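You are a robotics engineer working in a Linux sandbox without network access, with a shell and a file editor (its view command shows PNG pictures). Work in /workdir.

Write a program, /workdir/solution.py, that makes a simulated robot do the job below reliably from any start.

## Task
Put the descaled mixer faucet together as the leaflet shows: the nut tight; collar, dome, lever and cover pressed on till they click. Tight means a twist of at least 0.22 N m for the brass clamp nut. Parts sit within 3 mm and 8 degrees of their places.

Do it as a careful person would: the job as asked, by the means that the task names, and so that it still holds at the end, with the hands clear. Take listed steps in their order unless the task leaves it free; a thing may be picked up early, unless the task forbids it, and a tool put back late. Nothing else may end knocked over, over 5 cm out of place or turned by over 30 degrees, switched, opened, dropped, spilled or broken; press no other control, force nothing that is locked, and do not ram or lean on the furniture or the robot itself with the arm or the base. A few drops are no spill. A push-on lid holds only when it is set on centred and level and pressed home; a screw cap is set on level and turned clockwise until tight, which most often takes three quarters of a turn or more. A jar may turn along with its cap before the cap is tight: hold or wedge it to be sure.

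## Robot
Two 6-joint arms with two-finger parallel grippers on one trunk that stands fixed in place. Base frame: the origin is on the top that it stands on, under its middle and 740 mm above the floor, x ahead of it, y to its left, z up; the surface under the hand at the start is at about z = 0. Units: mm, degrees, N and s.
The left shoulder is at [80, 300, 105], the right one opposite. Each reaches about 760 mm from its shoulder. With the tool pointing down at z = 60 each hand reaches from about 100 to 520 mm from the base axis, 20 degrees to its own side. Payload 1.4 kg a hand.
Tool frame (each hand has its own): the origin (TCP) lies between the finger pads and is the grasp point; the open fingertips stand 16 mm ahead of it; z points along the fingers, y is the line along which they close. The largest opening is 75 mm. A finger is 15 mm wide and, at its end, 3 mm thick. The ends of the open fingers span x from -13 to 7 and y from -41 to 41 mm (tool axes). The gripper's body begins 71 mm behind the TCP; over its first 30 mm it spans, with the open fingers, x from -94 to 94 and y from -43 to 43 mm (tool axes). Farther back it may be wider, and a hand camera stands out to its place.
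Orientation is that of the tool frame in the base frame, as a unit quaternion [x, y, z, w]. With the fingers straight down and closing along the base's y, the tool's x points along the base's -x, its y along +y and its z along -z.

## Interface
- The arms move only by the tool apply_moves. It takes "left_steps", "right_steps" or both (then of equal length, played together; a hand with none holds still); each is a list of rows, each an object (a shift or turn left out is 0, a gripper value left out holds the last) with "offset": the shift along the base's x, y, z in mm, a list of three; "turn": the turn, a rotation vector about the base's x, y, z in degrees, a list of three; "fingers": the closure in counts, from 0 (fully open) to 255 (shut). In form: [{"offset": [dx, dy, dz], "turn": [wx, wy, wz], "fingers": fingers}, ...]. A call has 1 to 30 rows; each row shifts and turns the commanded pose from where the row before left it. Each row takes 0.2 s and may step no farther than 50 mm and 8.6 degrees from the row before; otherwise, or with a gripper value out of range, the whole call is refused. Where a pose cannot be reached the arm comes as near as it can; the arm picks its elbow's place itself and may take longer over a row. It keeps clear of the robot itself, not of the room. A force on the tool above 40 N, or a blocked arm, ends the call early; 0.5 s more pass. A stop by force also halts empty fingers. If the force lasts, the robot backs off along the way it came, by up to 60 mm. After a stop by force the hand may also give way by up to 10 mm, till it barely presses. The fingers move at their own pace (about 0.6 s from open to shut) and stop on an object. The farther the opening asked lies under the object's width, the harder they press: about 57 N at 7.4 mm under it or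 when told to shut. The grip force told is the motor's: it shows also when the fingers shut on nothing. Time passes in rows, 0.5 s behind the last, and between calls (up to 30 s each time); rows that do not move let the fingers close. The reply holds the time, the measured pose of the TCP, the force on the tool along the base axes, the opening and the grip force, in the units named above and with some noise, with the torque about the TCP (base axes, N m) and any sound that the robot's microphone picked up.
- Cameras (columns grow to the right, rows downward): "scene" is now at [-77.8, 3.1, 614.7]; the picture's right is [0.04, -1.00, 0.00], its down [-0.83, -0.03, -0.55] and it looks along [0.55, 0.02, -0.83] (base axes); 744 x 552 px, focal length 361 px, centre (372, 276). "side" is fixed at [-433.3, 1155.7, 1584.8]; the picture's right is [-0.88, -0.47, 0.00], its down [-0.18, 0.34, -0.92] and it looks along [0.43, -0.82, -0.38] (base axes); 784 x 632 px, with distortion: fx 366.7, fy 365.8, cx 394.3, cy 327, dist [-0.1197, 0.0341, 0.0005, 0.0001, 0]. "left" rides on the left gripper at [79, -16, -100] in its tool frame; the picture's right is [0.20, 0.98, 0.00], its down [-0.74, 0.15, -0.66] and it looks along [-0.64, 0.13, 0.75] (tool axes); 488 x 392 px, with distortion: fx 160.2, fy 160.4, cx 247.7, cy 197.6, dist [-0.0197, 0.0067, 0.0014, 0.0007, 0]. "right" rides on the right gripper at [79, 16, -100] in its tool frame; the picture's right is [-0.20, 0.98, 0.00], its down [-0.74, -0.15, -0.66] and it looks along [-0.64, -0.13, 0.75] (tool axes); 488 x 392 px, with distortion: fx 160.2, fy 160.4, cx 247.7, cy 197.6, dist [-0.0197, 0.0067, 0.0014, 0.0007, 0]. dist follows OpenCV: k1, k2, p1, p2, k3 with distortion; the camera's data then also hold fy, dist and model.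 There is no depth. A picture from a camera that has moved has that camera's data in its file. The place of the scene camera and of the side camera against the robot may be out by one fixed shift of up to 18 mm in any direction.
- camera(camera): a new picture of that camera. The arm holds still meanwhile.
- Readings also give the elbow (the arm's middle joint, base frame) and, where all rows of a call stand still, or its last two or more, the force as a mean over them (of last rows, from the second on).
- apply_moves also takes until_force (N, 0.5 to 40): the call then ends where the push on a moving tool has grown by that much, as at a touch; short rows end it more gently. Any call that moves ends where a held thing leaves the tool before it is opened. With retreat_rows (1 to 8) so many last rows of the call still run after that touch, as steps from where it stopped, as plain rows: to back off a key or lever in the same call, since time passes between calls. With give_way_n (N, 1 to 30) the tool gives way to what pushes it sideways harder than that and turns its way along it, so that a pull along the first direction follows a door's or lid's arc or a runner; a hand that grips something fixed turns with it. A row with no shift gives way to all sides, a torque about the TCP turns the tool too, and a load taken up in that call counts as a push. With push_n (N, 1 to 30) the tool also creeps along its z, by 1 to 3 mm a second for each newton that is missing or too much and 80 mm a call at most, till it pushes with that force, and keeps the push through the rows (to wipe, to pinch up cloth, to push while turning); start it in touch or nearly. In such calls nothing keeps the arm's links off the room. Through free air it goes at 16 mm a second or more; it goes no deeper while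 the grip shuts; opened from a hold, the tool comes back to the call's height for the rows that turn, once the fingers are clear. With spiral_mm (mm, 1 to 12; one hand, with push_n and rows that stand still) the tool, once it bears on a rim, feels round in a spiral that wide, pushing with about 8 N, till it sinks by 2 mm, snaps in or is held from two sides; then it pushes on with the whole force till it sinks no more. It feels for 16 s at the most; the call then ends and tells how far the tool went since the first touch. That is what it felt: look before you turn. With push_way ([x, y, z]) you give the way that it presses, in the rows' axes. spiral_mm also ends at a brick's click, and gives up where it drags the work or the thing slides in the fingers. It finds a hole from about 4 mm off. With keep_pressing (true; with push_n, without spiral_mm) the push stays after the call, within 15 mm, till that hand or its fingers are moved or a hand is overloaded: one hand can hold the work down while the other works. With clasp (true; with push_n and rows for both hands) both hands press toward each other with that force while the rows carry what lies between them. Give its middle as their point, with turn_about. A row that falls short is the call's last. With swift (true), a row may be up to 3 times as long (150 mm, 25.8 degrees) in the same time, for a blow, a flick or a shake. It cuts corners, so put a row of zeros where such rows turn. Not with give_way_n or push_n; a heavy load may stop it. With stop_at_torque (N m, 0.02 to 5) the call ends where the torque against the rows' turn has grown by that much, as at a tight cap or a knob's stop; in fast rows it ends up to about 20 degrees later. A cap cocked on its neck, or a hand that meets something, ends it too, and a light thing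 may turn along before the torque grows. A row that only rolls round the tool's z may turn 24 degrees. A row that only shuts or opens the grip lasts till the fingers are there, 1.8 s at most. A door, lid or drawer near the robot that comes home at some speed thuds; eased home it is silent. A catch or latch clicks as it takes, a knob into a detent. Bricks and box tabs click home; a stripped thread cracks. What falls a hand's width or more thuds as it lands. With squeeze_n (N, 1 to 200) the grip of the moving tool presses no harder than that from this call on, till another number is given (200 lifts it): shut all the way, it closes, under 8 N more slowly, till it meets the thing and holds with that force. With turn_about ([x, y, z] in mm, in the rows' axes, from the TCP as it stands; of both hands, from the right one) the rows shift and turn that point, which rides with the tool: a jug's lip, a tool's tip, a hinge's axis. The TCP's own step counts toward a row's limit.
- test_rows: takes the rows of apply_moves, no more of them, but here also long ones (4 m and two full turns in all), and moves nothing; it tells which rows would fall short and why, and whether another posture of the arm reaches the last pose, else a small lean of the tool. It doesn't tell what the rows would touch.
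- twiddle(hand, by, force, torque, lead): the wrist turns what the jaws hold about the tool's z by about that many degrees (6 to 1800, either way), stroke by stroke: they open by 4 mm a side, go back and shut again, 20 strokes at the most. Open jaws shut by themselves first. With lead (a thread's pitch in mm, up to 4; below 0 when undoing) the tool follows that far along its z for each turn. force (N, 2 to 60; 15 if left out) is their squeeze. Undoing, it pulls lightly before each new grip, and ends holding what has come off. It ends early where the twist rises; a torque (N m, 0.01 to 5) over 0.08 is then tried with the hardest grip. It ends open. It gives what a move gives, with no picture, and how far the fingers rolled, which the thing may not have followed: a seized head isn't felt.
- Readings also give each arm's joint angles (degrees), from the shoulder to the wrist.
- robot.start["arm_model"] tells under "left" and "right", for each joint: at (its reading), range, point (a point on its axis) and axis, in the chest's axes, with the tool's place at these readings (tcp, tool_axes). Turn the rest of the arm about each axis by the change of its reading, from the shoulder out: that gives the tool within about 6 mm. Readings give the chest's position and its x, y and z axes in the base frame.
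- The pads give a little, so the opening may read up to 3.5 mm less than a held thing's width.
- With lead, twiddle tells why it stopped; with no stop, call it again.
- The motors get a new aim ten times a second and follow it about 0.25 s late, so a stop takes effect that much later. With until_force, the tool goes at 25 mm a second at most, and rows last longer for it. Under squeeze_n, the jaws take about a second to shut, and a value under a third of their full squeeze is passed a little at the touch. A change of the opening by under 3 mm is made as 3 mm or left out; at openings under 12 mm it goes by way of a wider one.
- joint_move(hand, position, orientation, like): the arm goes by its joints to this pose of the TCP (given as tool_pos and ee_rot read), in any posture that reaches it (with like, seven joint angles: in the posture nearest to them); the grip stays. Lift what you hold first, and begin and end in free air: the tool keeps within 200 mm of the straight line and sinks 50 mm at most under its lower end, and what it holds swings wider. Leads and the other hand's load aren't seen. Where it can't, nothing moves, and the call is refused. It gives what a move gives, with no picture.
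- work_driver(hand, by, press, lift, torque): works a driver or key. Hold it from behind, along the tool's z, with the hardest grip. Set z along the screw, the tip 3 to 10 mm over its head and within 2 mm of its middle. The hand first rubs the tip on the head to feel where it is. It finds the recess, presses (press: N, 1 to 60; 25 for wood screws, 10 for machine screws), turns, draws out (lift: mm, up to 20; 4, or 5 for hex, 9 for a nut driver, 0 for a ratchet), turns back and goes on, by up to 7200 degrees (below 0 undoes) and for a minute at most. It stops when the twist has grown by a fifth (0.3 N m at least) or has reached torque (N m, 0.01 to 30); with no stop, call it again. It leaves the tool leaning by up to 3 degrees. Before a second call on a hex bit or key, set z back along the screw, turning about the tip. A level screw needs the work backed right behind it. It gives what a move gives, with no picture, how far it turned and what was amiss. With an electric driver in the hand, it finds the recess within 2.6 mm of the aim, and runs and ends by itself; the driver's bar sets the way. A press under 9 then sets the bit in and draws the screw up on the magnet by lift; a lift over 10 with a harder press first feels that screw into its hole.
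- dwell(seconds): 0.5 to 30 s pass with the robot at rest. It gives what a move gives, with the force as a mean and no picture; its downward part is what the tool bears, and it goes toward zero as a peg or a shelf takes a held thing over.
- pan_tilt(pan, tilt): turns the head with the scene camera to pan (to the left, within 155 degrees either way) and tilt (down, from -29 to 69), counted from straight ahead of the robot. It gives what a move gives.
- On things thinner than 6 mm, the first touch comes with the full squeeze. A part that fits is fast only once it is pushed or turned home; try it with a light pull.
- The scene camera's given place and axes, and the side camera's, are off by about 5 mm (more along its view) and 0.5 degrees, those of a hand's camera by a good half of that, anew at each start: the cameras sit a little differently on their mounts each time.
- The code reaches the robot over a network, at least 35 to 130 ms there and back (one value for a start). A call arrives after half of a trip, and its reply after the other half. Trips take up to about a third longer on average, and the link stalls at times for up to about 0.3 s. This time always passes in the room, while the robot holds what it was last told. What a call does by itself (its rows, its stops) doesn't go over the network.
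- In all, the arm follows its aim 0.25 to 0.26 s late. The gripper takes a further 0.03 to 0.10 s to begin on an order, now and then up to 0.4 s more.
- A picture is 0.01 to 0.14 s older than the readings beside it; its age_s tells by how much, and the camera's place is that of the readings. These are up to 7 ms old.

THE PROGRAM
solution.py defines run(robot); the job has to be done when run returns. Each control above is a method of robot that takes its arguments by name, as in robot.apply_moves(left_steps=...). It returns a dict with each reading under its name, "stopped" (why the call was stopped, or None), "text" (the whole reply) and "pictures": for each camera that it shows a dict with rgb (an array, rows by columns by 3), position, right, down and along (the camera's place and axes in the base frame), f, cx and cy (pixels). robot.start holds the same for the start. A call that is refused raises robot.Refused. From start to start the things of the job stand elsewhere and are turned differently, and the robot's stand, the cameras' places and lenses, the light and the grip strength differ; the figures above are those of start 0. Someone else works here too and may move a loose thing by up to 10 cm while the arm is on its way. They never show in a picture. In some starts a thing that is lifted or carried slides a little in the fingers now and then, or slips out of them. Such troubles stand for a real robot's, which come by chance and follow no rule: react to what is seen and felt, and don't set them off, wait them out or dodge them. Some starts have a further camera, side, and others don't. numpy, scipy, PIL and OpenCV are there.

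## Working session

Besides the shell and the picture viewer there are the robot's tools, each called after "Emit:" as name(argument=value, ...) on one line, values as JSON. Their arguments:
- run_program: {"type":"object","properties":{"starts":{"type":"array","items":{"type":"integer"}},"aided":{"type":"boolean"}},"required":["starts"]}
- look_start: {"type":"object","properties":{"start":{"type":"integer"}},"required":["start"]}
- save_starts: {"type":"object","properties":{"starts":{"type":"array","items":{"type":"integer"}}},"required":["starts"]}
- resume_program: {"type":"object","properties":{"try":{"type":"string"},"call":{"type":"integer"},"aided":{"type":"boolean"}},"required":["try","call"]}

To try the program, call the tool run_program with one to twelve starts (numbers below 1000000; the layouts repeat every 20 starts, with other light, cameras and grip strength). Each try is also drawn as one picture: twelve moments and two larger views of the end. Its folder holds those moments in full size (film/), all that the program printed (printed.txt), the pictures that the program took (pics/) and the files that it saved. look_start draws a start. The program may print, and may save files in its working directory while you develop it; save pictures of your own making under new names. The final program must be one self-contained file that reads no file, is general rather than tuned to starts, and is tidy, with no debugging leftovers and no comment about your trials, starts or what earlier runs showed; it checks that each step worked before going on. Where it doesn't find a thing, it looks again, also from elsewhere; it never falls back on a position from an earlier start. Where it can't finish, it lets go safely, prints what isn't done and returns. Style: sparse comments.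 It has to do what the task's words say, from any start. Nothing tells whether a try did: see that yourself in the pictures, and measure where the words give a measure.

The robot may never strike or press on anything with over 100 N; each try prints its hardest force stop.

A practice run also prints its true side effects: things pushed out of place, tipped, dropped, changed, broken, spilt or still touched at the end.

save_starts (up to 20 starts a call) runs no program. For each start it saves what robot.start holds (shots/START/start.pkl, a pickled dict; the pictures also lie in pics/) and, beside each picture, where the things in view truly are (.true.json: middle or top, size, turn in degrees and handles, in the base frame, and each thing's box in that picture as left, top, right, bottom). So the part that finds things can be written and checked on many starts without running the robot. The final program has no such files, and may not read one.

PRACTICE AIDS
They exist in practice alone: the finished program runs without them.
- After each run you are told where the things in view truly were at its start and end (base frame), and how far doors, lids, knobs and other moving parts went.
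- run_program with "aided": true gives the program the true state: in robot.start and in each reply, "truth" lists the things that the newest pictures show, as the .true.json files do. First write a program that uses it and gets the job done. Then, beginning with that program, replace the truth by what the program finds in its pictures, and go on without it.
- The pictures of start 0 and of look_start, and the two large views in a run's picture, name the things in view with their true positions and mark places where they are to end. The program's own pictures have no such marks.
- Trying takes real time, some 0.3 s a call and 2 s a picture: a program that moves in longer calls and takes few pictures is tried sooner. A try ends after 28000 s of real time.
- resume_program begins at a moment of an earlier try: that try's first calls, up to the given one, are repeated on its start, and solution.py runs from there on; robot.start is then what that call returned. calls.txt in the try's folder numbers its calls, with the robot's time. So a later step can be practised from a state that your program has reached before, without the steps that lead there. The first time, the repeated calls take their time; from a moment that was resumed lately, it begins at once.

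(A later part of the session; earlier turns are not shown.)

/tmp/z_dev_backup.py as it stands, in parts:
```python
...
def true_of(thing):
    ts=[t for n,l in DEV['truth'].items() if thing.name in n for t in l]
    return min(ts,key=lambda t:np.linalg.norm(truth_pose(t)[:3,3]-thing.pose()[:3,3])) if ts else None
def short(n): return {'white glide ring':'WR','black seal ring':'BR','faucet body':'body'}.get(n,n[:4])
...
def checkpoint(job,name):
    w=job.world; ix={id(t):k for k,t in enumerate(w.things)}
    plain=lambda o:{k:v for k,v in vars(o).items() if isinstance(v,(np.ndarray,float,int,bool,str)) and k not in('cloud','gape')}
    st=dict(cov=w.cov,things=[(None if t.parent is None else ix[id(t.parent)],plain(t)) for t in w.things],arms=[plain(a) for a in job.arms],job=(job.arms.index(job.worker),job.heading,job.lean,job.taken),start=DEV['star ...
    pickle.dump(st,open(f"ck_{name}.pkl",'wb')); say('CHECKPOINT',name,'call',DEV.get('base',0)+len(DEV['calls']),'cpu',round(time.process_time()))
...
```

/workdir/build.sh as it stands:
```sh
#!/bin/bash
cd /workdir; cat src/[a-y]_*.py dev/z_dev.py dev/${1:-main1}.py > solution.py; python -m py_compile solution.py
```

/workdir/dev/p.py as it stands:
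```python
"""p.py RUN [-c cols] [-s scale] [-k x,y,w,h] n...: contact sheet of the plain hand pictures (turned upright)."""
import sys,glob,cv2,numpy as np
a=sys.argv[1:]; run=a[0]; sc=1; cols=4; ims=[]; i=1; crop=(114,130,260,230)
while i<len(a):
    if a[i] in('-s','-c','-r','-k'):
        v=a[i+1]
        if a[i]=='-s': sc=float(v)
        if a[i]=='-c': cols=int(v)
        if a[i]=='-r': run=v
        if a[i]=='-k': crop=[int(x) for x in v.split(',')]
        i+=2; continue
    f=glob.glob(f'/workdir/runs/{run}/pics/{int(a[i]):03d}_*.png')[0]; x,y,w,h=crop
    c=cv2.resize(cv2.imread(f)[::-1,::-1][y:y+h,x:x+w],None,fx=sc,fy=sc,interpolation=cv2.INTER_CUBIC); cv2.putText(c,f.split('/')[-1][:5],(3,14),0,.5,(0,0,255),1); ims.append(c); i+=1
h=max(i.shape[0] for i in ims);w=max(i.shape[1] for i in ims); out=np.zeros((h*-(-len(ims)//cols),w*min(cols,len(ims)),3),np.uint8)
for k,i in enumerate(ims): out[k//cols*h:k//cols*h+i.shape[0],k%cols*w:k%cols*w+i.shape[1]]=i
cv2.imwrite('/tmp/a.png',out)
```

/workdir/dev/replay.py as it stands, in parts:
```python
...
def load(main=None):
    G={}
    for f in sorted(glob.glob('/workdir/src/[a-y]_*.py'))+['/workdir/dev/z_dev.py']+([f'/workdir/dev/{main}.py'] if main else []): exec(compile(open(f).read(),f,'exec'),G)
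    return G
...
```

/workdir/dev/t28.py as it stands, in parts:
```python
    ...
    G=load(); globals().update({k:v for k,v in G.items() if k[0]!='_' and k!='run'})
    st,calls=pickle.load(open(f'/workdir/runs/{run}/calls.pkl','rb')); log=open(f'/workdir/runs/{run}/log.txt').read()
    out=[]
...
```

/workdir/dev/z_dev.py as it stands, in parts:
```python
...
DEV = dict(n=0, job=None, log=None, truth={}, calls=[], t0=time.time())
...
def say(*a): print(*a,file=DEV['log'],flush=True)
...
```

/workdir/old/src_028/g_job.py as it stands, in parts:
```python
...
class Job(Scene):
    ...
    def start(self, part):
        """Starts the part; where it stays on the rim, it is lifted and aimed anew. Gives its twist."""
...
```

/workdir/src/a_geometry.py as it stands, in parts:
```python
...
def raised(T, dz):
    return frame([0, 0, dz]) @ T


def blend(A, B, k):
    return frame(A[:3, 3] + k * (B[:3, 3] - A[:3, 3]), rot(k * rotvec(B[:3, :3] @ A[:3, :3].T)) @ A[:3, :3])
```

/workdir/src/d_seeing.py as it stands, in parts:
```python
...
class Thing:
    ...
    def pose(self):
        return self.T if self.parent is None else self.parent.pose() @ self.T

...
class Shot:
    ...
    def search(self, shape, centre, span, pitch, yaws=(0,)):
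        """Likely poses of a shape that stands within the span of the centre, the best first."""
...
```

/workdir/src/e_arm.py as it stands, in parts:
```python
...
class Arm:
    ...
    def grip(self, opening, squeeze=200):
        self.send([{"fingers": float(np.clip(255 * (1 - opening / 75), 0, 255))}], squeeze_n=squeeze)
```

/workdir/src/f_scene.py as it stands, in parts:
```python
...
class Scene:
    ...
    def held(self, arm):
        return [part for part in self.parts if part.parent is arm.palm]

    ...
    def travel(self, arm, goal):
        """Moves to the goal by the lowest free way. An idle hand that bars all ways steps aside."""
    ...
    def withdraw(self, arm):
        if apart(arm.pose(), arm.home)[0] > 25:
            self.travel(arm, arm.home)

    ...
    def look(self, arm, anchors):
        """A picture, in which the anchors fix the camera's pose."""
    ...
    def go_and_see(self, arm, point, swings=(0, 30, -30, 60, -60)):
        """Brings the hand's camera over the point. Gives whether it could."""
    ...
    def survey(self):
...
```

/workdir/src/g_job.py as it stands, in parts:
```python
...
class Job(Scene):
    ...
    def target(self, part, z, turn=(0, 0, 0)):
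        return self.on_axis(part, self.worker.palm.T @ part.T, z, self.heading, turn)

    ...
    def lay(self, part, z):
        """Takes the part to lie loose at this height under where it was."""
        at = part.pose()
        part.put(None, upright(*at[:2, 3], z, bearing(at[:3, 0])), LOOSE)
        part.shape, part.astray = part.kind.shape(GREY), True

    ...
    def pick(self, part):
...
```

View /tmp/a.png

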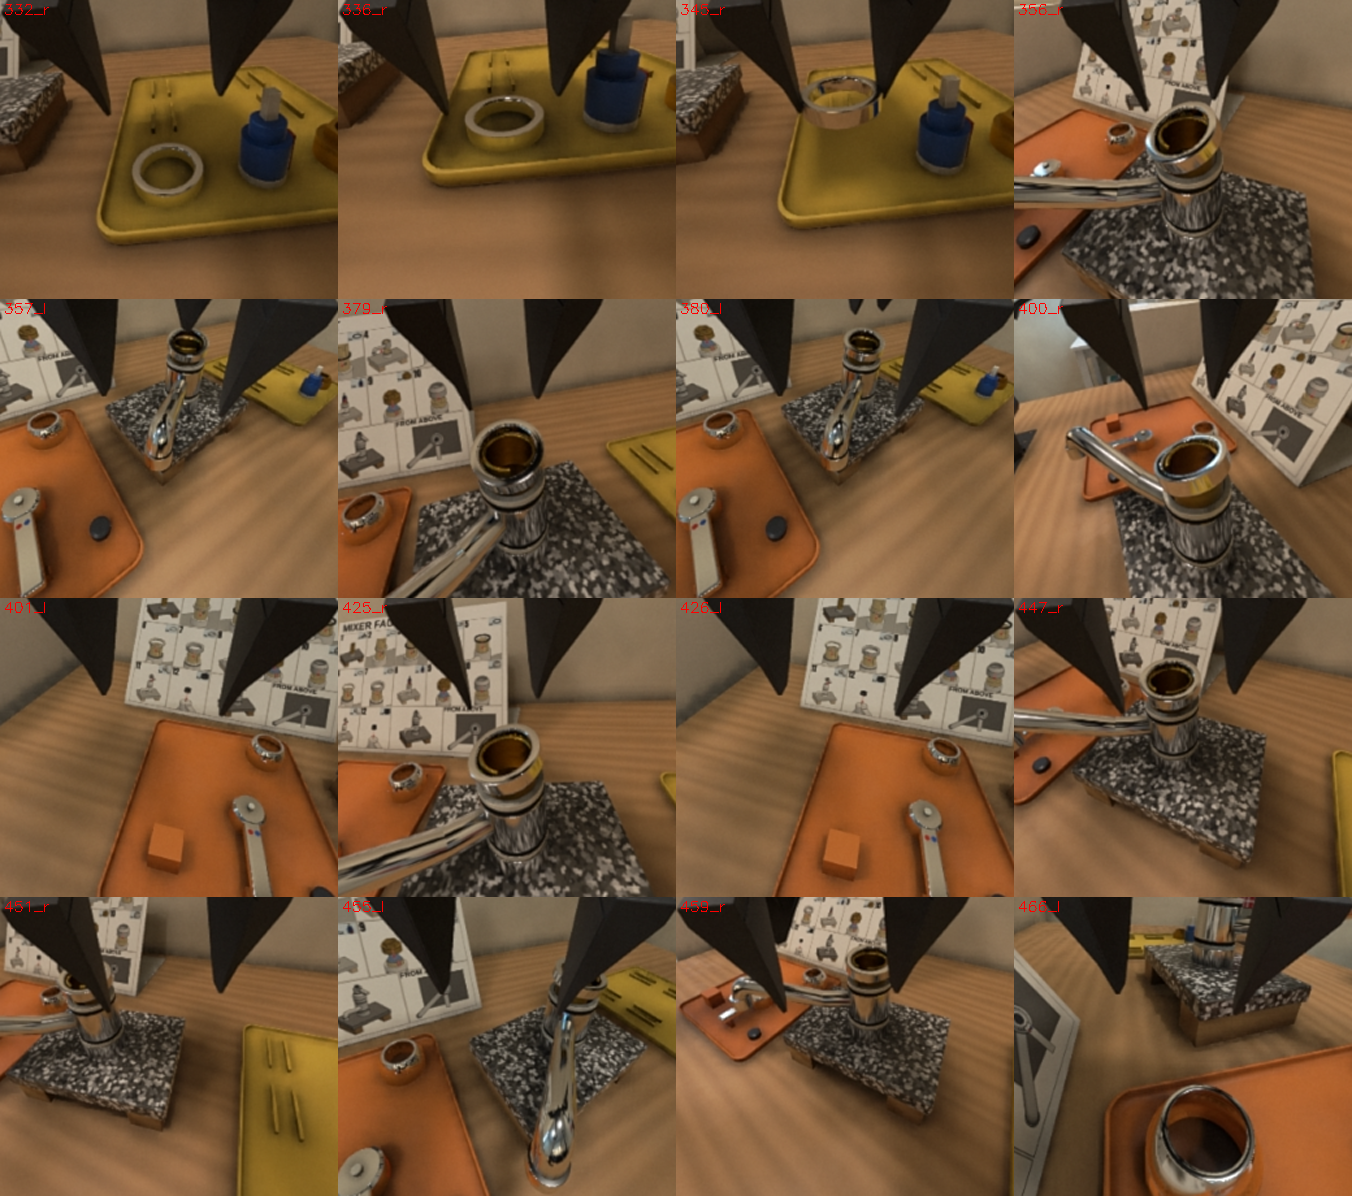

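```bash
cd /workdir; grep -H -B2 -A5 "left the tool" runs/0[0-3]*/log.txt | cut -c1-210 | sed 's/runs\///; s/\/log.txt//' | head -90; ls -d runs/02[6-9]* runs/03* | cut -c6-8 | uniq -c; grep -c "slid in the grip" runs/02[89]*/log.txt runs/031*/log.txt | grep -v ":0"
```

```text
016_start0-CHECKPOINT 0a call 61 cpu 21
016_start0-[66] engaged WR on [ -1.4  -6.4 157.8] t2.5 y82.5 force=[-4.1 -5.3 -3.4]
016_start0:    apply_moves stopped: stopped in row 28 (right hand): the held thing left the tool; the commanded pose is now the measured one | stopped in row 28 (right hand): the held thing left th
016_start0-[67] lowered WR on [  0.   -6.5 102.4] t1.9 y82.4 to=83.3 force=[-0.5 -1.2  1.3] opening=46.5
016_start0-[72] released WR on [ 0.   0.  72.8] t0.1 y82.4 TRUE [ 44 -67  53] t180 y112 | body.72 WR.53 | body.79 #13
016_start0-CHECKPOINT 0 call 72 cpu 22
016_start0-[73] plan BR at [ 353.9 -202.6   10.7] t0.0 y-180.0 arm=right heading=18.4 lean=26.0 post=48.0
016_start0-[76] approach BR at [ 352.8 -202.8   11.2] t0.0 y-180.0 TRUE [ 361 -197   12] t0 y178 | yell.68 BR.89 #14
--
027_start211-    apply_moves stopped: None | stops so far: 1, the hardest at 40 N
027_start211-    apply_moves stopped: None | stops so far: 1, the hardest at 40 N
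027_start211:    apply_moves stopped: stopped in row 2 (right hand): the held thing left the tool; the commanded pose is now the measured one | stops so far: 1, the hardest at 40 N stopped in row 2
027_start211-Traceback (most recent call last):
027_start211-  File "solution.py", line 1636, in run
027_start211-    job=DEV['job']=resume(rec,RES[0]) if RES else Job(rec); main(job)
027_start211-                                                            ~~~~^^^^^
027_start211-  File "solution.py", line 1675, in main
--
028_start223-[197] gripped BR at [ 437.8 -464.1   11.9] t0.0 y180.0 opening=5.1
028_start223-[199] lifted BR at [ 442.5 -463.3   75.3] t1.0 y-179.9 palm [ 0  0 -1][0 1 0] TRUE [ 432 -469   74] t2 y-166 | #35 met=0.89 opening=5.1
028_start223:    apply_moves stopped: stopped in row 5 (right hand): the held thing left the tool; the commanded pose is now the measured one | stopped in row 5 (right hand): the held thing left th
028_start223-[201] SETBACK the right hand lost what it held
028_start223-[208] find | body.00 yell.68(9,5,0,2) BR.97(9,7,0) #36 joints=[ 1.4  0.4 -0.1 -2.   0.8  1.7]
028_start223-[209] plan BR at [ 405.2 -416.2    4. ] t0.0 y-177.9 arm=right heading=-18.6 lean=26.0 post=32.7 room=25.5
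028_start223-[212] approach BR at [ 404.6 -416.4    3.9] t0.0 y-177.9 TRUE [ 396 -423    4] t180 y-170 | yell.54 #37 met=0.92
028_start223-[217] approach BR at [ 404.5 -416.4    3.9] t0.0 y-177.9 TRUE [ 396 -423    4] t180 y-170 | yell.57 #38 met=0.89
--
028_start223-[419] gripped cart at [ 257.1 -440.8    4. ] t0.0 y108.0 opening=23.8
028_start223-[421] lifted cart at [ 253.6 -438.5   59. ] t0.7 y108.4 palm [0 0 0][0 0 0] TRUE [ 243 -442   59] t1 y106 | #73 met=0.6 opening=23.8
028_start223:    apply_moves stopped: stopped in row 5 (right hand): the held thing left the tool; the commanded pose is now the measured one | heard: thud stopped in row 5 (right hand): the held t
028_start223-[423] SETBACK the right hand lost what it held
028_start223-[430] find | body.00 yell.64(9,5,0,1) #74 joints=[ 1.4  0.4  0.2 -2.3  0.6  1.6]
028_start223-[434] find | body.00 yell.63(9,5,0,1) #75 joints=[ 1.4  0.3  0.2 -2.3  0.6  1.6]
028_start223-[438] find | body.00 yell.64(9,5,0,1) #76 joints=[ 1.4  0.3  0.2 -2.3  0.6  1.6]
028_start223-[442] find | body.00 yell.66(9,5,0,1) #77 joints=[ 1.4  0.3  0.3 -2.3  0.6  1.6]
     12 026
     12 027
     12 028
     12 029
      9 030
     12 031
     12 032
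runs/028_start213/log.txt:1
runs/028_start214/log.txt:1
runs/028_start222/log.txt:2
runs/029_start225/log.txt:1
runs/031_start250/log.txt:1
runs/031_start252/log.txt:1
```

```bash
cd /workdir; ls runs/032_start283/pics | grep png | tr '\n' ' ' | sed 's/\.png//g; s/_right/r/g; s/_left/l/g'; echo; sed -n 338,352p runs/032_start277/calls.txt | tr '\n' ';'; echo; sed -n 124,132p runs/032_start273/calls.txt | tr '\n' ';'
```

```text
000l 000r 000_scene 000_side 002r 004l 009r 014r 018l 023r 028r 033l 037l 046r 049r 060r 065r 066l 072r 073l 083r 084l 086r 087l 100r 101l 106r 114r 123r 127r 128l 135r 136l 150r 151l 159l 162l 173l 176l 177r 189l 190r 201l 202r 214l 215r 219l 220r 225r 228r 243r 247r 255r 258r 268r 271r 272l 279r 280l 289r 290l 294r 297r 307r 310r 311l 318r 319l 329r 330l 337r 338l 346r 350r 360r 363r 364l 366r 367l 377r 378l 390r 391l 399r 402r 424r 427r 435r 438r 439l 446r 447l 456r 457l 459r 460l 464r 465l 472r 473l 482r 483l 488r 492r 498r 501r 502l 508r 510l 522r 523l 536r 543r 551r 558r 566r 573r 581r 588r 596r 603r 611r 629r 630l 637l 645l 654l 657l 658r 664l 665r 679l 680r 689l 690r 696l 699l 710l 715l 723l 726l 727r 737l 738r 751l 753r 755l 756r 758l 759r 762l 763r 769l 770r 783l 784r 794l 795r 803l 810l 815l 818l 819r 827l 828r 857l 858r 864l 865r 880l 881r 888l 889r 916l 917r 923l 924r 953l 954r 960l 961r 988l 989r 
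338 441.2 s apply_moves;339 443.6 s apply_moves;340 445.6 s apply_moves;341 447.2 s apply_moves;342 448.8 s apply_moves;343 450.4 s apply_moves;344 452.4 s apply_moves;345 452.6 s test_rows;346 455.6 s apply_moves;347 457.2 s apply_moves;348 458.8 s apply_moves;349 461.4 s apply_moves;350 462.8 s apply_moves;351 463.8 s apply_moves;352 463.8 s test_rows;
124 146.1 s apply_moves;125 147.5 s apply_moves;126 148.5 s apply_moves;127 151.1 s apply_moves;128 152.3 s apply_moves;129 152.4 s test_rows;130 152.5 s test_rows;131 154.5 s apply_moves;132 154.6 s camera;
```

```bash
cd /workdir; python - <<'EOF'
import re,glob
for f in sorted(glob.glob('runs/02[89]_*/log.txt')+glob.glob('runs/03[01]_*/log.txt')):
    prev=None
    for l in open(f):
        m=re.search(r'\] (lifted|align) (\w+).*palm \[([^\]]*)\]\[([^\]]*)\]',l)
        if m:
            v=[int(x) for x in m[3].split()]; r=[int(x) for x in m[4].split()]
            if (m[1]=='lifted' or prev=='lifted') and (max(map(abs,v))>=3 or max(map(abs,r))>=5): print(f[5:17],l[:150].strip())
            prev=m[1]
EOF
python dev/p.py 032_start283 -c 5 -s 1.05 346 350 360 363 399 402 424 427 435 438 488 492 498 501 508
```

```text
028_start213 [1166] align cove on [ -3.6  -2.5 231.8] t0.4 y123.7 palm [-3  0  0][0 0 0] TRUE [ -4  -1 231] t0 y-32 | body.71 | body.62 #210 met=0.81 opening=20.5
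028_start214 [64] align WR on [  2.9  -1.1 170.5] t1.0 y50.7 palm [2 0 3][0 1 0] TRUE [  3   0 169] t1 y41 | body.74 | body.82 #14 met=0.65 opening=52.3
028_start218 [216] lifted spou at [421.5 357.5  53.2] t5.7 y-174.9 palm [2 0 0][ 0 -7  0] TRUE [433 345  34] t7 y-176 | #31 met=0.64 opening=52.8
028_start218 [220] align spou on [ -4.5  -0.7 171.2] t4.5 y-51.7 palm [1 0 2][ -1 -12  -3] TRUE [ -2  -2 158] t5 y-54 | body.60 | body.75 #32 met=0.61 opening=52.6
028_start218 [294] lifted BR at [ 457.8 -333.7   70.2] t3.3 y-179.3 palm [-3  0  2][-3  0  1] TRUE [ 455 -346   68] t4 y175 | #42 met=0.91 opening=5.3
028_start218 [298] align BR on [  5.2  -2.9 171.3] t2.0 y63.2 palm [0 0 4][-3  3  0] TRUE [  5  -3 170] t2 y57 | body.64 | body.72 #43 met=0.85 opening=4.3
028_start218 [732] align leve on [  1.6   2.  212.7] t4.0 y-1.0 palm [ 1  0 -1][ 0 -5  1] TRUE [  4   2 210] t1 y-2 | body.62 | body.67 #112 met=0.6 opening=36.8
028_start219 [101] lifted BR at [ 325.4 -344.1   71.9] t7.1 y-179.3 palm [2 0 1][-4  5  2] TRUE [ 329 -343   67] t7 y-179 | #21 met=0.93 opening=5.1
028_start219 [105] align BR on [  3.7  -0.4 170.9] t0.7 y37.9 palm [2 0 1][-4  5  2] TRUE [  4   0 170] t1 y37 | body.76 | body.79 #22 met=0.84 opening=5.1
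028_start219 [648] lifted leve at [300.   99.9  45.3] t8.3 y179.3 palm [-1  0  4][-2  7  1] TRUE [290 103  44] t3 y-180 | #103 met=0.69 opening=36.6
028_start219 [655] align leve on [  7.1  -0.9 217.6] t1.2 y0.5 palm [0 0 3][-2  7  1] TRUE [ 11   0 209] t7 y-1 | body.66 | body.70 #104 met=0.56 opening=36.6
028_start220 [190] lifted BR at [ 434.  -351.4   71.2] t3.7 y-179.3 palm [-3 -1  1][-4 -1  1] TRUE [ 447 -345   68] t4 y176 | #34 met=0.89 opening=5.6
028_start220 [194] align BR on [ -3.5  -0.4 171.7] t0.2 y82.6 palm [-3 -1  1][-4 -1  1] TRUE [ -4  -1 171] t1 y76 | body.59 | body.81 #35 met=0.82 opening=5.6
028_start222 [105] lifted BR at [ 408.8 -237.7   69.6] t4.2 y-179.4 palm [-3  0  2][-4 -2  1] TRUE [ 397 -244   68] t4 y169 | #22 met=0.89 opening=4.7
028_start222 [644] lifted leve at [339.2 211.4  61. ] t7.7 y-177.9 palm [1 0 1][0 7 0] TRUE [338 205  61] t1 y179 | #111 met=0.54 opening=36.7
028_start222 [648] align leve on [ -2.6   1.9 214.7] t0.2 y-0.2 palm [1 0 2][0 7 0] TRUE [  2   1 206] t7 y-2 | body.77 | body.64 #112 met=0.41 opening=36.7
028_start222 [961] lifted cove at [305.5 114.   55.6] t5.4 y-75.8 palm [-5  0  2][ 0 -3  0] TRUE [303 106  53] t1 y-167 | #169 met=0.74 opening=20.3
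028_start222 [965] align cove on [ -2.5  -5.4 229.8] t1.0 y75.1 palm [-6  0  5][ 1 -2  0] TRUE [ -1  -6 229] t4 y-13 | body.63 | body.62 #170 met=0.89 opening=20.3
028_start222 [994] align cove on [ -0.9  -8.4 238.7] t1.5 y75.3 palm [-3  0  0][0 0 0] TRUE [  0  -8 238] t2 y-13 | body.58 | body.63 #174 met=0.88 opening=20.7
028_start223 [109] lifted BR at [ 335.7 -349.1   76.2] t3.7 y-179.1 palm [-5  0  3][-4  1  1] TRUE [ 329 -353   73] t4 y-161 | #22 met=0.91 opening=5.1
028_start223 [113] align BR on [ -3.9  -6.  171.8] t0.9 y47.3 palm [-5  0  4][-4  1  1] TRUE [ -4  -5 171] t1 y66 | body.66 | body.76 #23 met=0.85 opening=5.1
029_start225 [359] align BR on [  8.4   3.8 172.3] t7.0 y37.7 palm [-1  0  2][ 1 -5 -1] TRUE [  8   4 168] t7 y25 | body.62 | body.61 #46 met=0.81 opening=4.0
029_start228 [213] align spou on [ -1.3   3.9 172.6] t6.2 y-51.8 palm [1 0 1][-1 -6 -3] TRUE [  1   2 152] t8 y-59 | body.65 | body.74 #31 met=0.57 opening=52.8
029_start228 [264] lifted BR at [ 313.5 -165.7   76.8] t6.4 y179.8 palm [2 0 1][-5 -2  3] TRUE [ 308 -163   73] t7 y-170 | #37 met=0.92 opening=4.6
029_start228 [268] align BR on [ -0.2   1.  174. ] t0.2 y5.1 palm [2 0 1][-5 -2  3] TRUE [ -1   1 173] t0 y14 | body.59 | body.60 #38 met=0.85 opening=4.6
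029_start229 [184] lifted BR at [ 449.8 -361.5   70.4] t4.1 y-179.9 palm [0 0 0][-5  0  2] TRUE [ 449 -361   67] t5 y179 | #32 met=0.92 opening=5.0
029_start229 [188] align BR on [  0.3  -0.6 173.3] t0.5 y79.7 palm [ 0 -1 -1][-5  0  2] TRUE [  0  -1 172] t0 y78 | body.65 | body.68 #33 met=0.86 opening=5.0
029_start229 [263] align WR on [ -0.7  -0.8 163.2] t1.6 y79.4 palm [1 0 4][0 1 0] TRUE [  0  -1 162] t2 y70 | body.65 | body.69 #41 met=0.66 opening=52.3
029_start229 [430] lifted nut at [ 294.2 -351.    69.5] t4.6 y-179.6 palm [-3  0  0][0 0 0] TRUE [ 293 -352   67] t5 y171 | #66 met=0.88 opening=47.5
029_start229 [434] align nut on [ -2.3   1.3 208.7] t0.4 y82.4 palm [-3  0  0][0 0 0] TRUE [ -2   1 208] t1 y73 | body.62 | body.65 #67 met=0.85 opening=47.5
029_start231 [106] lifted BR at [ 335.  -260.9   70.8] t7.1 y-179.8 palm [0 0 1][-6  0  4] TRUE [ 353 -255   66] t8 y-175 | #21 met=0.9 opening=5.4
029_start231 [110] align BR on [ -4.5  -3.6 172.3] t0.3 y18.3 palm [0 0 2][-7  0  4] TRUE [ -4  -4 171] t0 y22 | body.66 | body.82 #22 met=0.87 opening=5.4
029_start232 [202] align spou on [ -3.6   4.1 166.1] t7.0 y-52.5 palm [2 0 0][-1 -7 -2] TRUE [  0   3 146] t7 y-51 | body.53 | body.68 #38 met=0.57 opening=52.7
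029_start232 [812] lifted cove at [240.  186.5  64.5] t1.9 y-178.9 palm [-6  0  1][ 0  0 -1] TRUE [244 185  62] t3 y-180 | #123 met=0.55 opening=20.5
029_start232 [816] align cove on [ -1.4   3.7 223. ] t1.9 y8.0 palm [-7  0  2][0 0 0] TRUE [ -1   3 222] t1 y7 | body.48 | body.59 #124 met=0.88 opening=20.5
029_start238 [162] lifted spou at [426.1 358.5  55.4] t11.1 y179.2 palm [2 0 1][  0 -12   1] TRUE [437 345  19] t13 y-174 | #29 met=0.51 opening=52.8
029_start238 [166] align spou on [ -7.1   2.6 167.3] t5.2 y-54.9 palm [1 0 1][  0 -13   1] TRUE [ -4   2 149] t7 y-48 | body.59 | body.72 #30 met=0.54 opening=52.8
029_start239 [106] lifted BR at [ 330.  -347.8   71.6] t7.5 y-179.3 palm [0 0 2][-7  1  4] TRUE [ 332 -345   67] t8 y177 | #21 met=0.89 opening=4.8
029_start239 [110] align BR on [ -3.2  -2.4 171.5] t0.6 y39.1 palm [ 0 -1  2][-7  1  4] TRUE [ -3  -3 171] t1 y33 | body.67 | body.78 #22 met=0.86 opening=4.7
030_start240 [142] align BR on [  0.5  -1.8 169. ] t0.3 y82.5 palm [-1 -1  1][-5  0  1] TRUE [  0  -2 168] t1 y77 | body.58 | body.77 #23 met=0.78 opening=4.0
030_start242 [67] align BR on [  2.3  -2.6 176.8] t0.2 y16.3 palm [3 0 0][0 0 0] TRUE [  3  -3 176] t0 y19 | body.72 | body.83 #15 met=0.86 opening=4.5
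030_start242 [98] lifted BR at [ 473.6 -383.5   68.7] t0.8 y-179.9 palm [3 0 0][0 0 0] TRUE [ 459 -391   68] t2 y-178 | #21 met=0.88 opening=4.8
030_start242 [102] align BR on [  1.5  -2.6 168.5] t1.4 y38.2 palm [3 0 0][-1  0  0] TRUE [  2  -2 166] t2 y40 | body.62 | body.80 #22 met=0.77 opening=4.8
030_start248 [62] lifted BR at [ 310.1 -160.2   78.1] t11.2 y-179.3 palm [ 0 -1  0][-8 -5  5] TRUE [ 306 -157   72] t12 y-170 | #13 met=0.87 opening=4.7
030_start248 [66] align BR on [ -2.7  -7.8 168.2] t0.4 y6.1 palm [ 0 -1  2][-7 -5  5] TRUE [ -3  -7 167] t2 y14 | body.69 | body.73 #14 met=0.76 opening=4.7
031_start249 [226] lifted BR at [ 443.  -358.3   69.3] t4.9 y-179.3 palm [ 1 -1  0][-5  0  1] TRUE [ 441 -362   66] t6 y174 | #35 met=0.92 opening=4.4
031_start249 [230] align BR on [ -2.3   1.1 173. ] t0.5 y79.1 palm [ 2 -1  0][-5  0  1] TRUE [ -2   0 172] t0 y72 | body.61 | body.67 #36 met=0.84 opening=4.4
031_start250 [417] lifted nut at [ 310.8 -361.8   66.2] t3.6 y-179.6 palm [-3  0  0][0 0 0] TRUE [ 317 -360   63] t4 y173 | #63 met=0.81 opening=47.9
031_start250 [421] align nut on [ -1.   -1.5 209.1] t0.5 y52.3 palm [-3  0  0][0 0 0] TRUE [ -1  -1 209] t0 y45 | body.54 | body.61 #64 met=0.81 opening=47.9
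031_start250 [676] lifted cove at [287.9 187.4  72.7] t2.6 y179.8 palm [-4  0 -2][0 1 0] TRUE [298 184  70] t1 y179 | #99 met=0.51 opening=21.1
031_start250 [680] align cove on [ -2.8   7.9 227.3] t1.7 y18.0 palm [-8  0  4][1 0 0] TRUE [ -3   7 225] t2 y17 | body.56 | body.59 #100 met=0.93 opening=21.1
031_start252 [774] lifted cove at [217.4 213.4  73. ] t9.6 y-179.9 palm [  9   0 -17][0 9 0] TRUE [227 192  65] t0 y-180 | #104 met=0.55 opening=20.8
031_start253 [242] align BR on [  0.9   1.3 173.6] t6.2 y75.2 palm [2 0 0][-3  7  1] TRUE [  1   1 170] t6 y77 | body.60 | body.71 #37 met=0.85 opening=4.6
031_start253 [312] align WR on [ -1.4  -0.6 167.5] t4.4 y76.8 palm [0 0 0][ 1 -5  0] TRUE [ -1   0 165] t4 y76 | body.62 | body.74 #44 met=0.67 opening=53.0
031_start253 [742] align leve on [  3.7  -0.2 214.8] t3.3 y-0.9 palm [0 0 0][ 0 -5  0] TRUE [  6   0 212] t2 y-1 | body.60 | body.57 #100 met=0.51 opening=37.0
031_start254 [710] align cove on [  4.2   2.6 228. ] t0.3 y24.5 palm [ 1  0 -3][0 0 0] TRUE [  6   2 227] t1 y26 | body.56 | body.60 #101 met=0.85 opening=20.5
031_start255 [103] lifted BR at [ 378.2 -271.3   67.7] t0.5 y-179.7 palm [3 0 0][ 0 -1  0] TRUE [ 366 -267   68] t1 y-175 | #20 met=0.9 opening=4.3
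031_start255 [107] align BR on [  2.    0.2 175.1] t0.3 y14.3 palm [ 4  0 -1][0 0 0] TRUE [  2   0 174] t1 y19 | body.69 | body.80 #21 met=0.84 opening=4.3
031_start255 [148] align spou on [ -1.4  -0.7 166.9] t3.1 y-50.8 palm [4 0 2][ 2 -3  3] TRUE [ -1   1 158] t3 y-45 | body.59 | body.74 #27 met=0.47 opening=53.5
031_start255 [219] lifted BR at [ 439.6 -423.1   64.3] t0.6 y-179.8 palm [3 0 0][0 0 0] TRUE [ 428 -417   64] t1 y-176 | #35 met=0.91 opening=4.3
031_start255 [223] align BR on [  0.2  -0.  173. ] t0.6 y37.5 palm [ 3  0 -2][0 0 0] TRUE [  0   0 172] t1 y41 | body.60 | body.56 #36 met=0.81 opening=4.3
031_start256 [101] lifted BR at [ 472.5 -311.7   69.2] t0.8 y-179.8 palm [3 0 0][0 1 0] TRUE [ 463 -317   68] t2 y-158 | #18 met=0.89 opening=4.0
031_start256 [105] align BR on [  1.4   0.8 171.7] t0.6 y47.4 palm [ 4  0 -1][-1  1  0] TRUE [  1   1 171] t1 y69 | body.68 | body.79 #19 met=0.86 opening=4.0
031_start259 [96] lifted BR at [ 322.9 -347.8   68.5] t1.7 y-179.9 palm [3 0 0][0 1 0] TRUE [ 326 -345   68] t2 y-172 | #17 met=0.9 opening=4.3
031_start259 [100] align BR on [ -1.6  -1.8 175.5] t0.6 y38.5 palm [3 0 0][0 2 0] TRUE [ -1  -2 175] t1 y45 | body.69 | body.79 #18 met=0.87 opening=4.3
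031_start259 [275] align BR on [  4.9  -4.  177.5] t0.4 y57.3 palm [ 3  0 -2][-1  2  0] TRUE [  5  -4 176] t1 y62 | body.63 | body.62 #37 met=0.86 opening=5.1
031_start260 [110] lifted BR at [ 351.  -202.    71.2] t0.4 y-180.0 palm [3 0 0][0 0 0] TRUE [ 358 -198   71] t1 y-175 | #20 met=0.92 opening=4.8
031_start260 [114] align BR on [  1.1   0.8 172.7] t1.0 y64.7 palm [3 0 0][0 1 0] TRUE [  1   0 171] t1 y69 | body.67 | body.77 #21 met=0.84 opening=4.8
031_start260 [153] align spou on [ -3.1   2.1 171.6] t5.6 y-53.8 palm [-2  0  4][ 2 -6 -2] TRUE [ -2   0 162] t4 y-54 | body.67 | body.73 #27 met=0.5 opening=53.6
031_start260 [243] lifted BR at [ 430.4 -346.    75. ] t2.3 y180.0 palm [ 3  0 -1][-2  1  1] TRUE [ 442 -342   72] t3 y-177 | #36 met=0.92 opening=4.8
031_start260 [247] align BR on [ -0.8  -1.4 174. ] t0.4 y80.8 palm [ 3  0 -1][-2  1  1] TRUE [ -1  -2 173] t0 y83 | body.62 | body.65 #37 met=0.85 opening=4.8
031_start260 [745] align leve on [ -0.4  -0.6 217.4] t6.5 y-3.4 palm [ 0  0 -1][ 1 -7  3] TRUE [  1   0 211] t4 y-5 | body.49 | body.60 #98 met=0.58 opening=36.7
```

View /tmp/a.png

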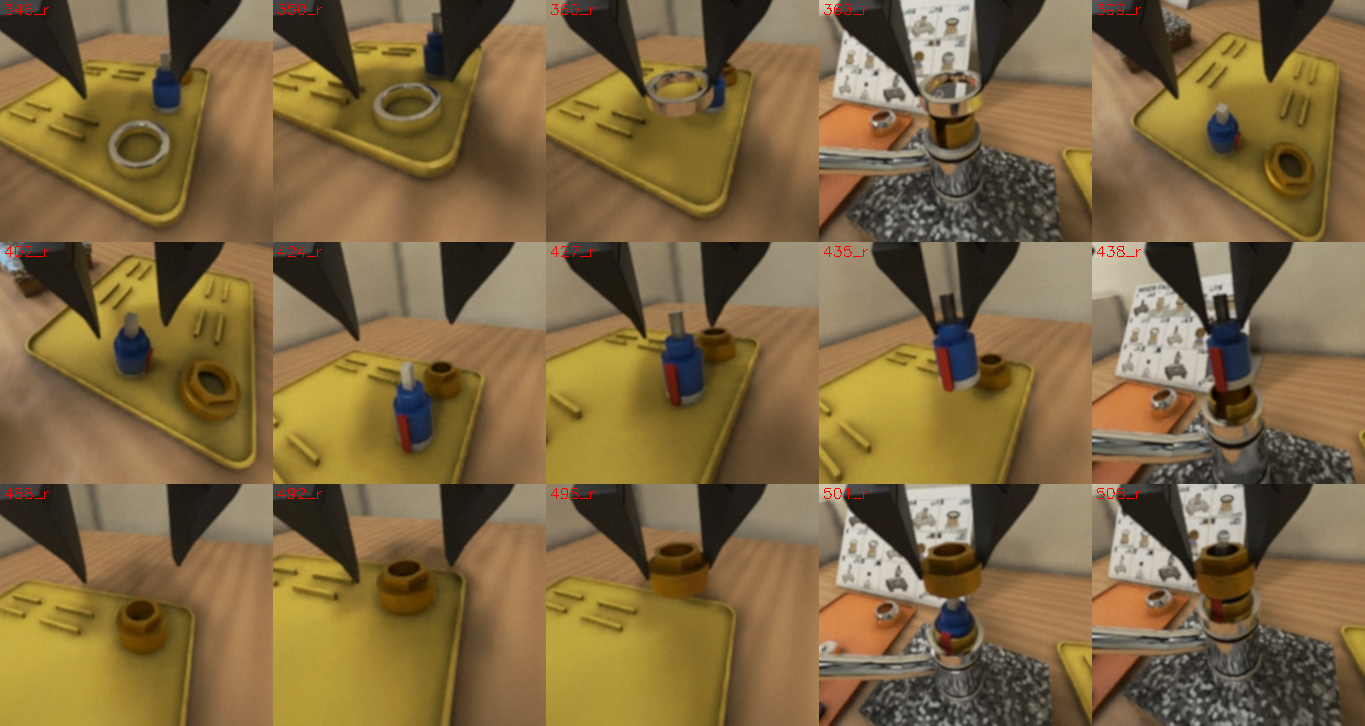

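```bash
cd /workdir; python - <<'EOF'
import glob,re
for run,lo,hi in(('032_start277',336,357),('032_start273',114,133),('032_start283',498,537)):
    L=[l.split() for l in open(f'runs/{run}/calls.txt')]; cams=[k for k,l in enumerate(L) if l[3]=='camera']
    pics=sorted(int(p.split('/')[-1][:3]) for p in glob.glob(f'runs/{run}/pics/*.png') if '/000' not in p)
    m=dict(zip(cams,pics)); a=cams[pics.index(lo)]; b=[c for c in cams if m[c]<=hi][-1]
    print(run,len(cams),len(pics),' '.join((f'P{m[k]}' if k in m else L[k][3][0])+f'@{L[k][1]}' for k in range(a,b+1)))
EOF
python - <<'EOF'
import pickle,numpy as np
st,calls=pickle.load(open('/workdir/runs/028_start223/calls.pkl','rb'))
for k in (197,198,199,200,201,419,420,421,422,423):
    n,kw,r=calls[k-1]
    print(k,n,len(kw.get('right_steps',[])),r.get('time'),r.get('right_tool_pos'),r.get('right_opening'),[(t['name'],t['centre'],t['tilt']) for t in r.get('truth') or [] if 'cartr' in t['name'] and k>400])
for k in (429,433):
    print([(t['name'],t['centre'],t['tilt'],t['yaw']) for t in calls[k][2].get('truth') or [] if 'cartr' in t['name']])
print(calls[422][2]['text'][:400])
EOF
```

```text
032_start277 124 124 P336@382.9 a@384.4 a@386.2 a@387.6 a@389.0 a@390.4 a@391.8 a@393.3 a@395.7 P345@395.8 t@396.6 a@400.5 a@401.7 a@403.9 a@404.6 t@404.7 t@404.8 a@406.4 a@407.6 P356@407.7 P357@407.9
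032_start273 49 49 P114@111.6 a@112.7 a@114.5 a@115.8 a@118.0 a@120.4 P121@120.5 t@121.0 a@123.0 a@124.0 a@126.6 a@127.8 t@127.9 t@128.0 a@129.6 P132@129.7
032_start283 179 179 P498@598.4 t@599.0 a@604.4 P501@604.5 P502@606.4 a@610.6 a@612.0 a@613.3 a@614.7 a@616.1 P508@616.1 P510@617.8 a@619.9 a@621.3 a@622.6 a@624.0 t@624.1 a@625.5 a@626.9 a@628.2 a@629.6 a@631.0 a@633.4 P522@633.5 P523@635.5 a@637.1 a@638.9 a@639.7 t@639.9 a@643.7 t@643.8 a@645.1 a@647.3 t@647.5 t@647.6 a@652.0 P536@652.0
197 apply_moves 1 268.9 [415.1, -485.0, 25.6] 5.1 []
198 apply_moves 9 271.3 [419.3, -486.8, 88.0] 5.1 []
199 camera 0 None None None []
200 test_rows 3 None None None []
201 apply_moves 21 274.4 [422.4, -476.9, 179.6] 0.0 []
419 apply_moves 1 577.7 [243.6, -436.3, 55.4] 23.8 [('blue mixer cartridge', [246.0, -443.0, 41.0], 0)]
420 apply_moves 9 580.1 [240.6, -433.6, 110.7] 23.8 [('blue mixer cartridge', [243.0, -441.0, 95.0], 1)]
421 camera 0 None None None [('blue mixer cartridge', [243.0, -441.0, 95.0], 1)]
422 test_rows 3 None None None [('blue mixer cartridge', [243.0, -441.0, 96.0], 1)]
423 apply_moves 21 583.4 [243.6, -433.8, 217.9] 0.0 [('blue mixer cartridge', [330.0, -438.0, 22.0], 90)]
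[('blue mixer cartridge', [333.0, -439.0, 21.0], 90, 153.0)]
[('blue mixer cartridge', [333.0, -439.0, 21.0], 90, 153.0)]
time: 583.4
left_tool_pos: [209.3, -32.7, 214.1]
left_ee_rot: [0.41, 0.852, -0.173, 0.277]
left_ft_force: [0.6, 0.4, -0.6]
left_moment: [0.0, 0.03, -0.05]
left_opening: 74.9
left_grasp_force: 0.2
left_joint angles: [66.7, -3.0, 0.0, 92.6, 52.6, 95.6, 13.4]
left_elbow: [62.1, 293.9, 369.1]
right_tool_pos: [243.6, -433.8, 217.9]
right_ee_rot: [0.285, 0.906, -0.103, 0.294]
right_ft_force: [-0.1, -0.1
```

```bash
cd /workdir; cat > dev/main8.py <<'EOF'
def main(job):
    s=int(os.getcwd().split('start')[-1]); rng=np.random.default_rng(s); job.survey(); job.watch=lambda z:None
    for part in job.parts[1:2]+job.parts[2:3]+job.parts[4:]:
        try:
            job.pick(part); arm=job.worker; start=arm.pose(); goal=job.target(part,part.kind.hover)
            k=rng.choice([0,0,rng.uniform(0,.6)]); via=blend(start,goal,k); z=goal[2,3] if k else rng.uniform(start[2,3]+50,goal[2,3])
            job.travel(arm,raised(via,z-via[2,3])); at=part.pose()
            arm.grip(min(75,arm.opening+5)); job.lay(part,part.kind.lies); part.present=False; arm.grip(75)
            for sw in ((0,30,-30),(45,-45)):
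                job.go_and_see(arm,at[:2,3],sw); shot=job.look(arm,job.anchors); checkpoint(job,f'd{len(DEV["calls"])}')
            t=true_of(part); say('DROP',short(part.name),'from',at[:3,3].round(),'moved',(np.array(t['centre'])-at[:3,3])[:2].round(),'z',t['centre'][2],'tilt',t['tilt'],'call',len(DEV['calls']))
            job.withdraw(arm)
        except Setback as e:
            say('SETBACK',e); job.worker.grip(75)
            if job.held(job.worker): job.lay(part,part.kind.lies); part.present=False
EOF
./build.sh main8; python - <<'EOF'
import pickle
st,calls=pickle.load(open('/workdir/runs/028_start223/calls.pkl','rb'))
print([t for t in calls[433][2].get('truth') or [] if 'cartr' in t['name']])
import numpy as np
m=st['arm_model']['right']; print(np.array(m['range']))
EOF
```

```text
[{'name': 'blue mixer cartridge', 'centre': [333.0, -439.0, 21.0], 'size': [35.0, 38.0, 73.0], 'yaw': 153.0, 'tilt': 90, 'foot_top_z': [1.0, 41.0]}]
[[-148.  173.]
 [ -88.  118.]
 [   0.    0.]
 [   2.  175.]
 [ -88.   88.]
 [   2.  178.]
 [-118.  118.]]
```

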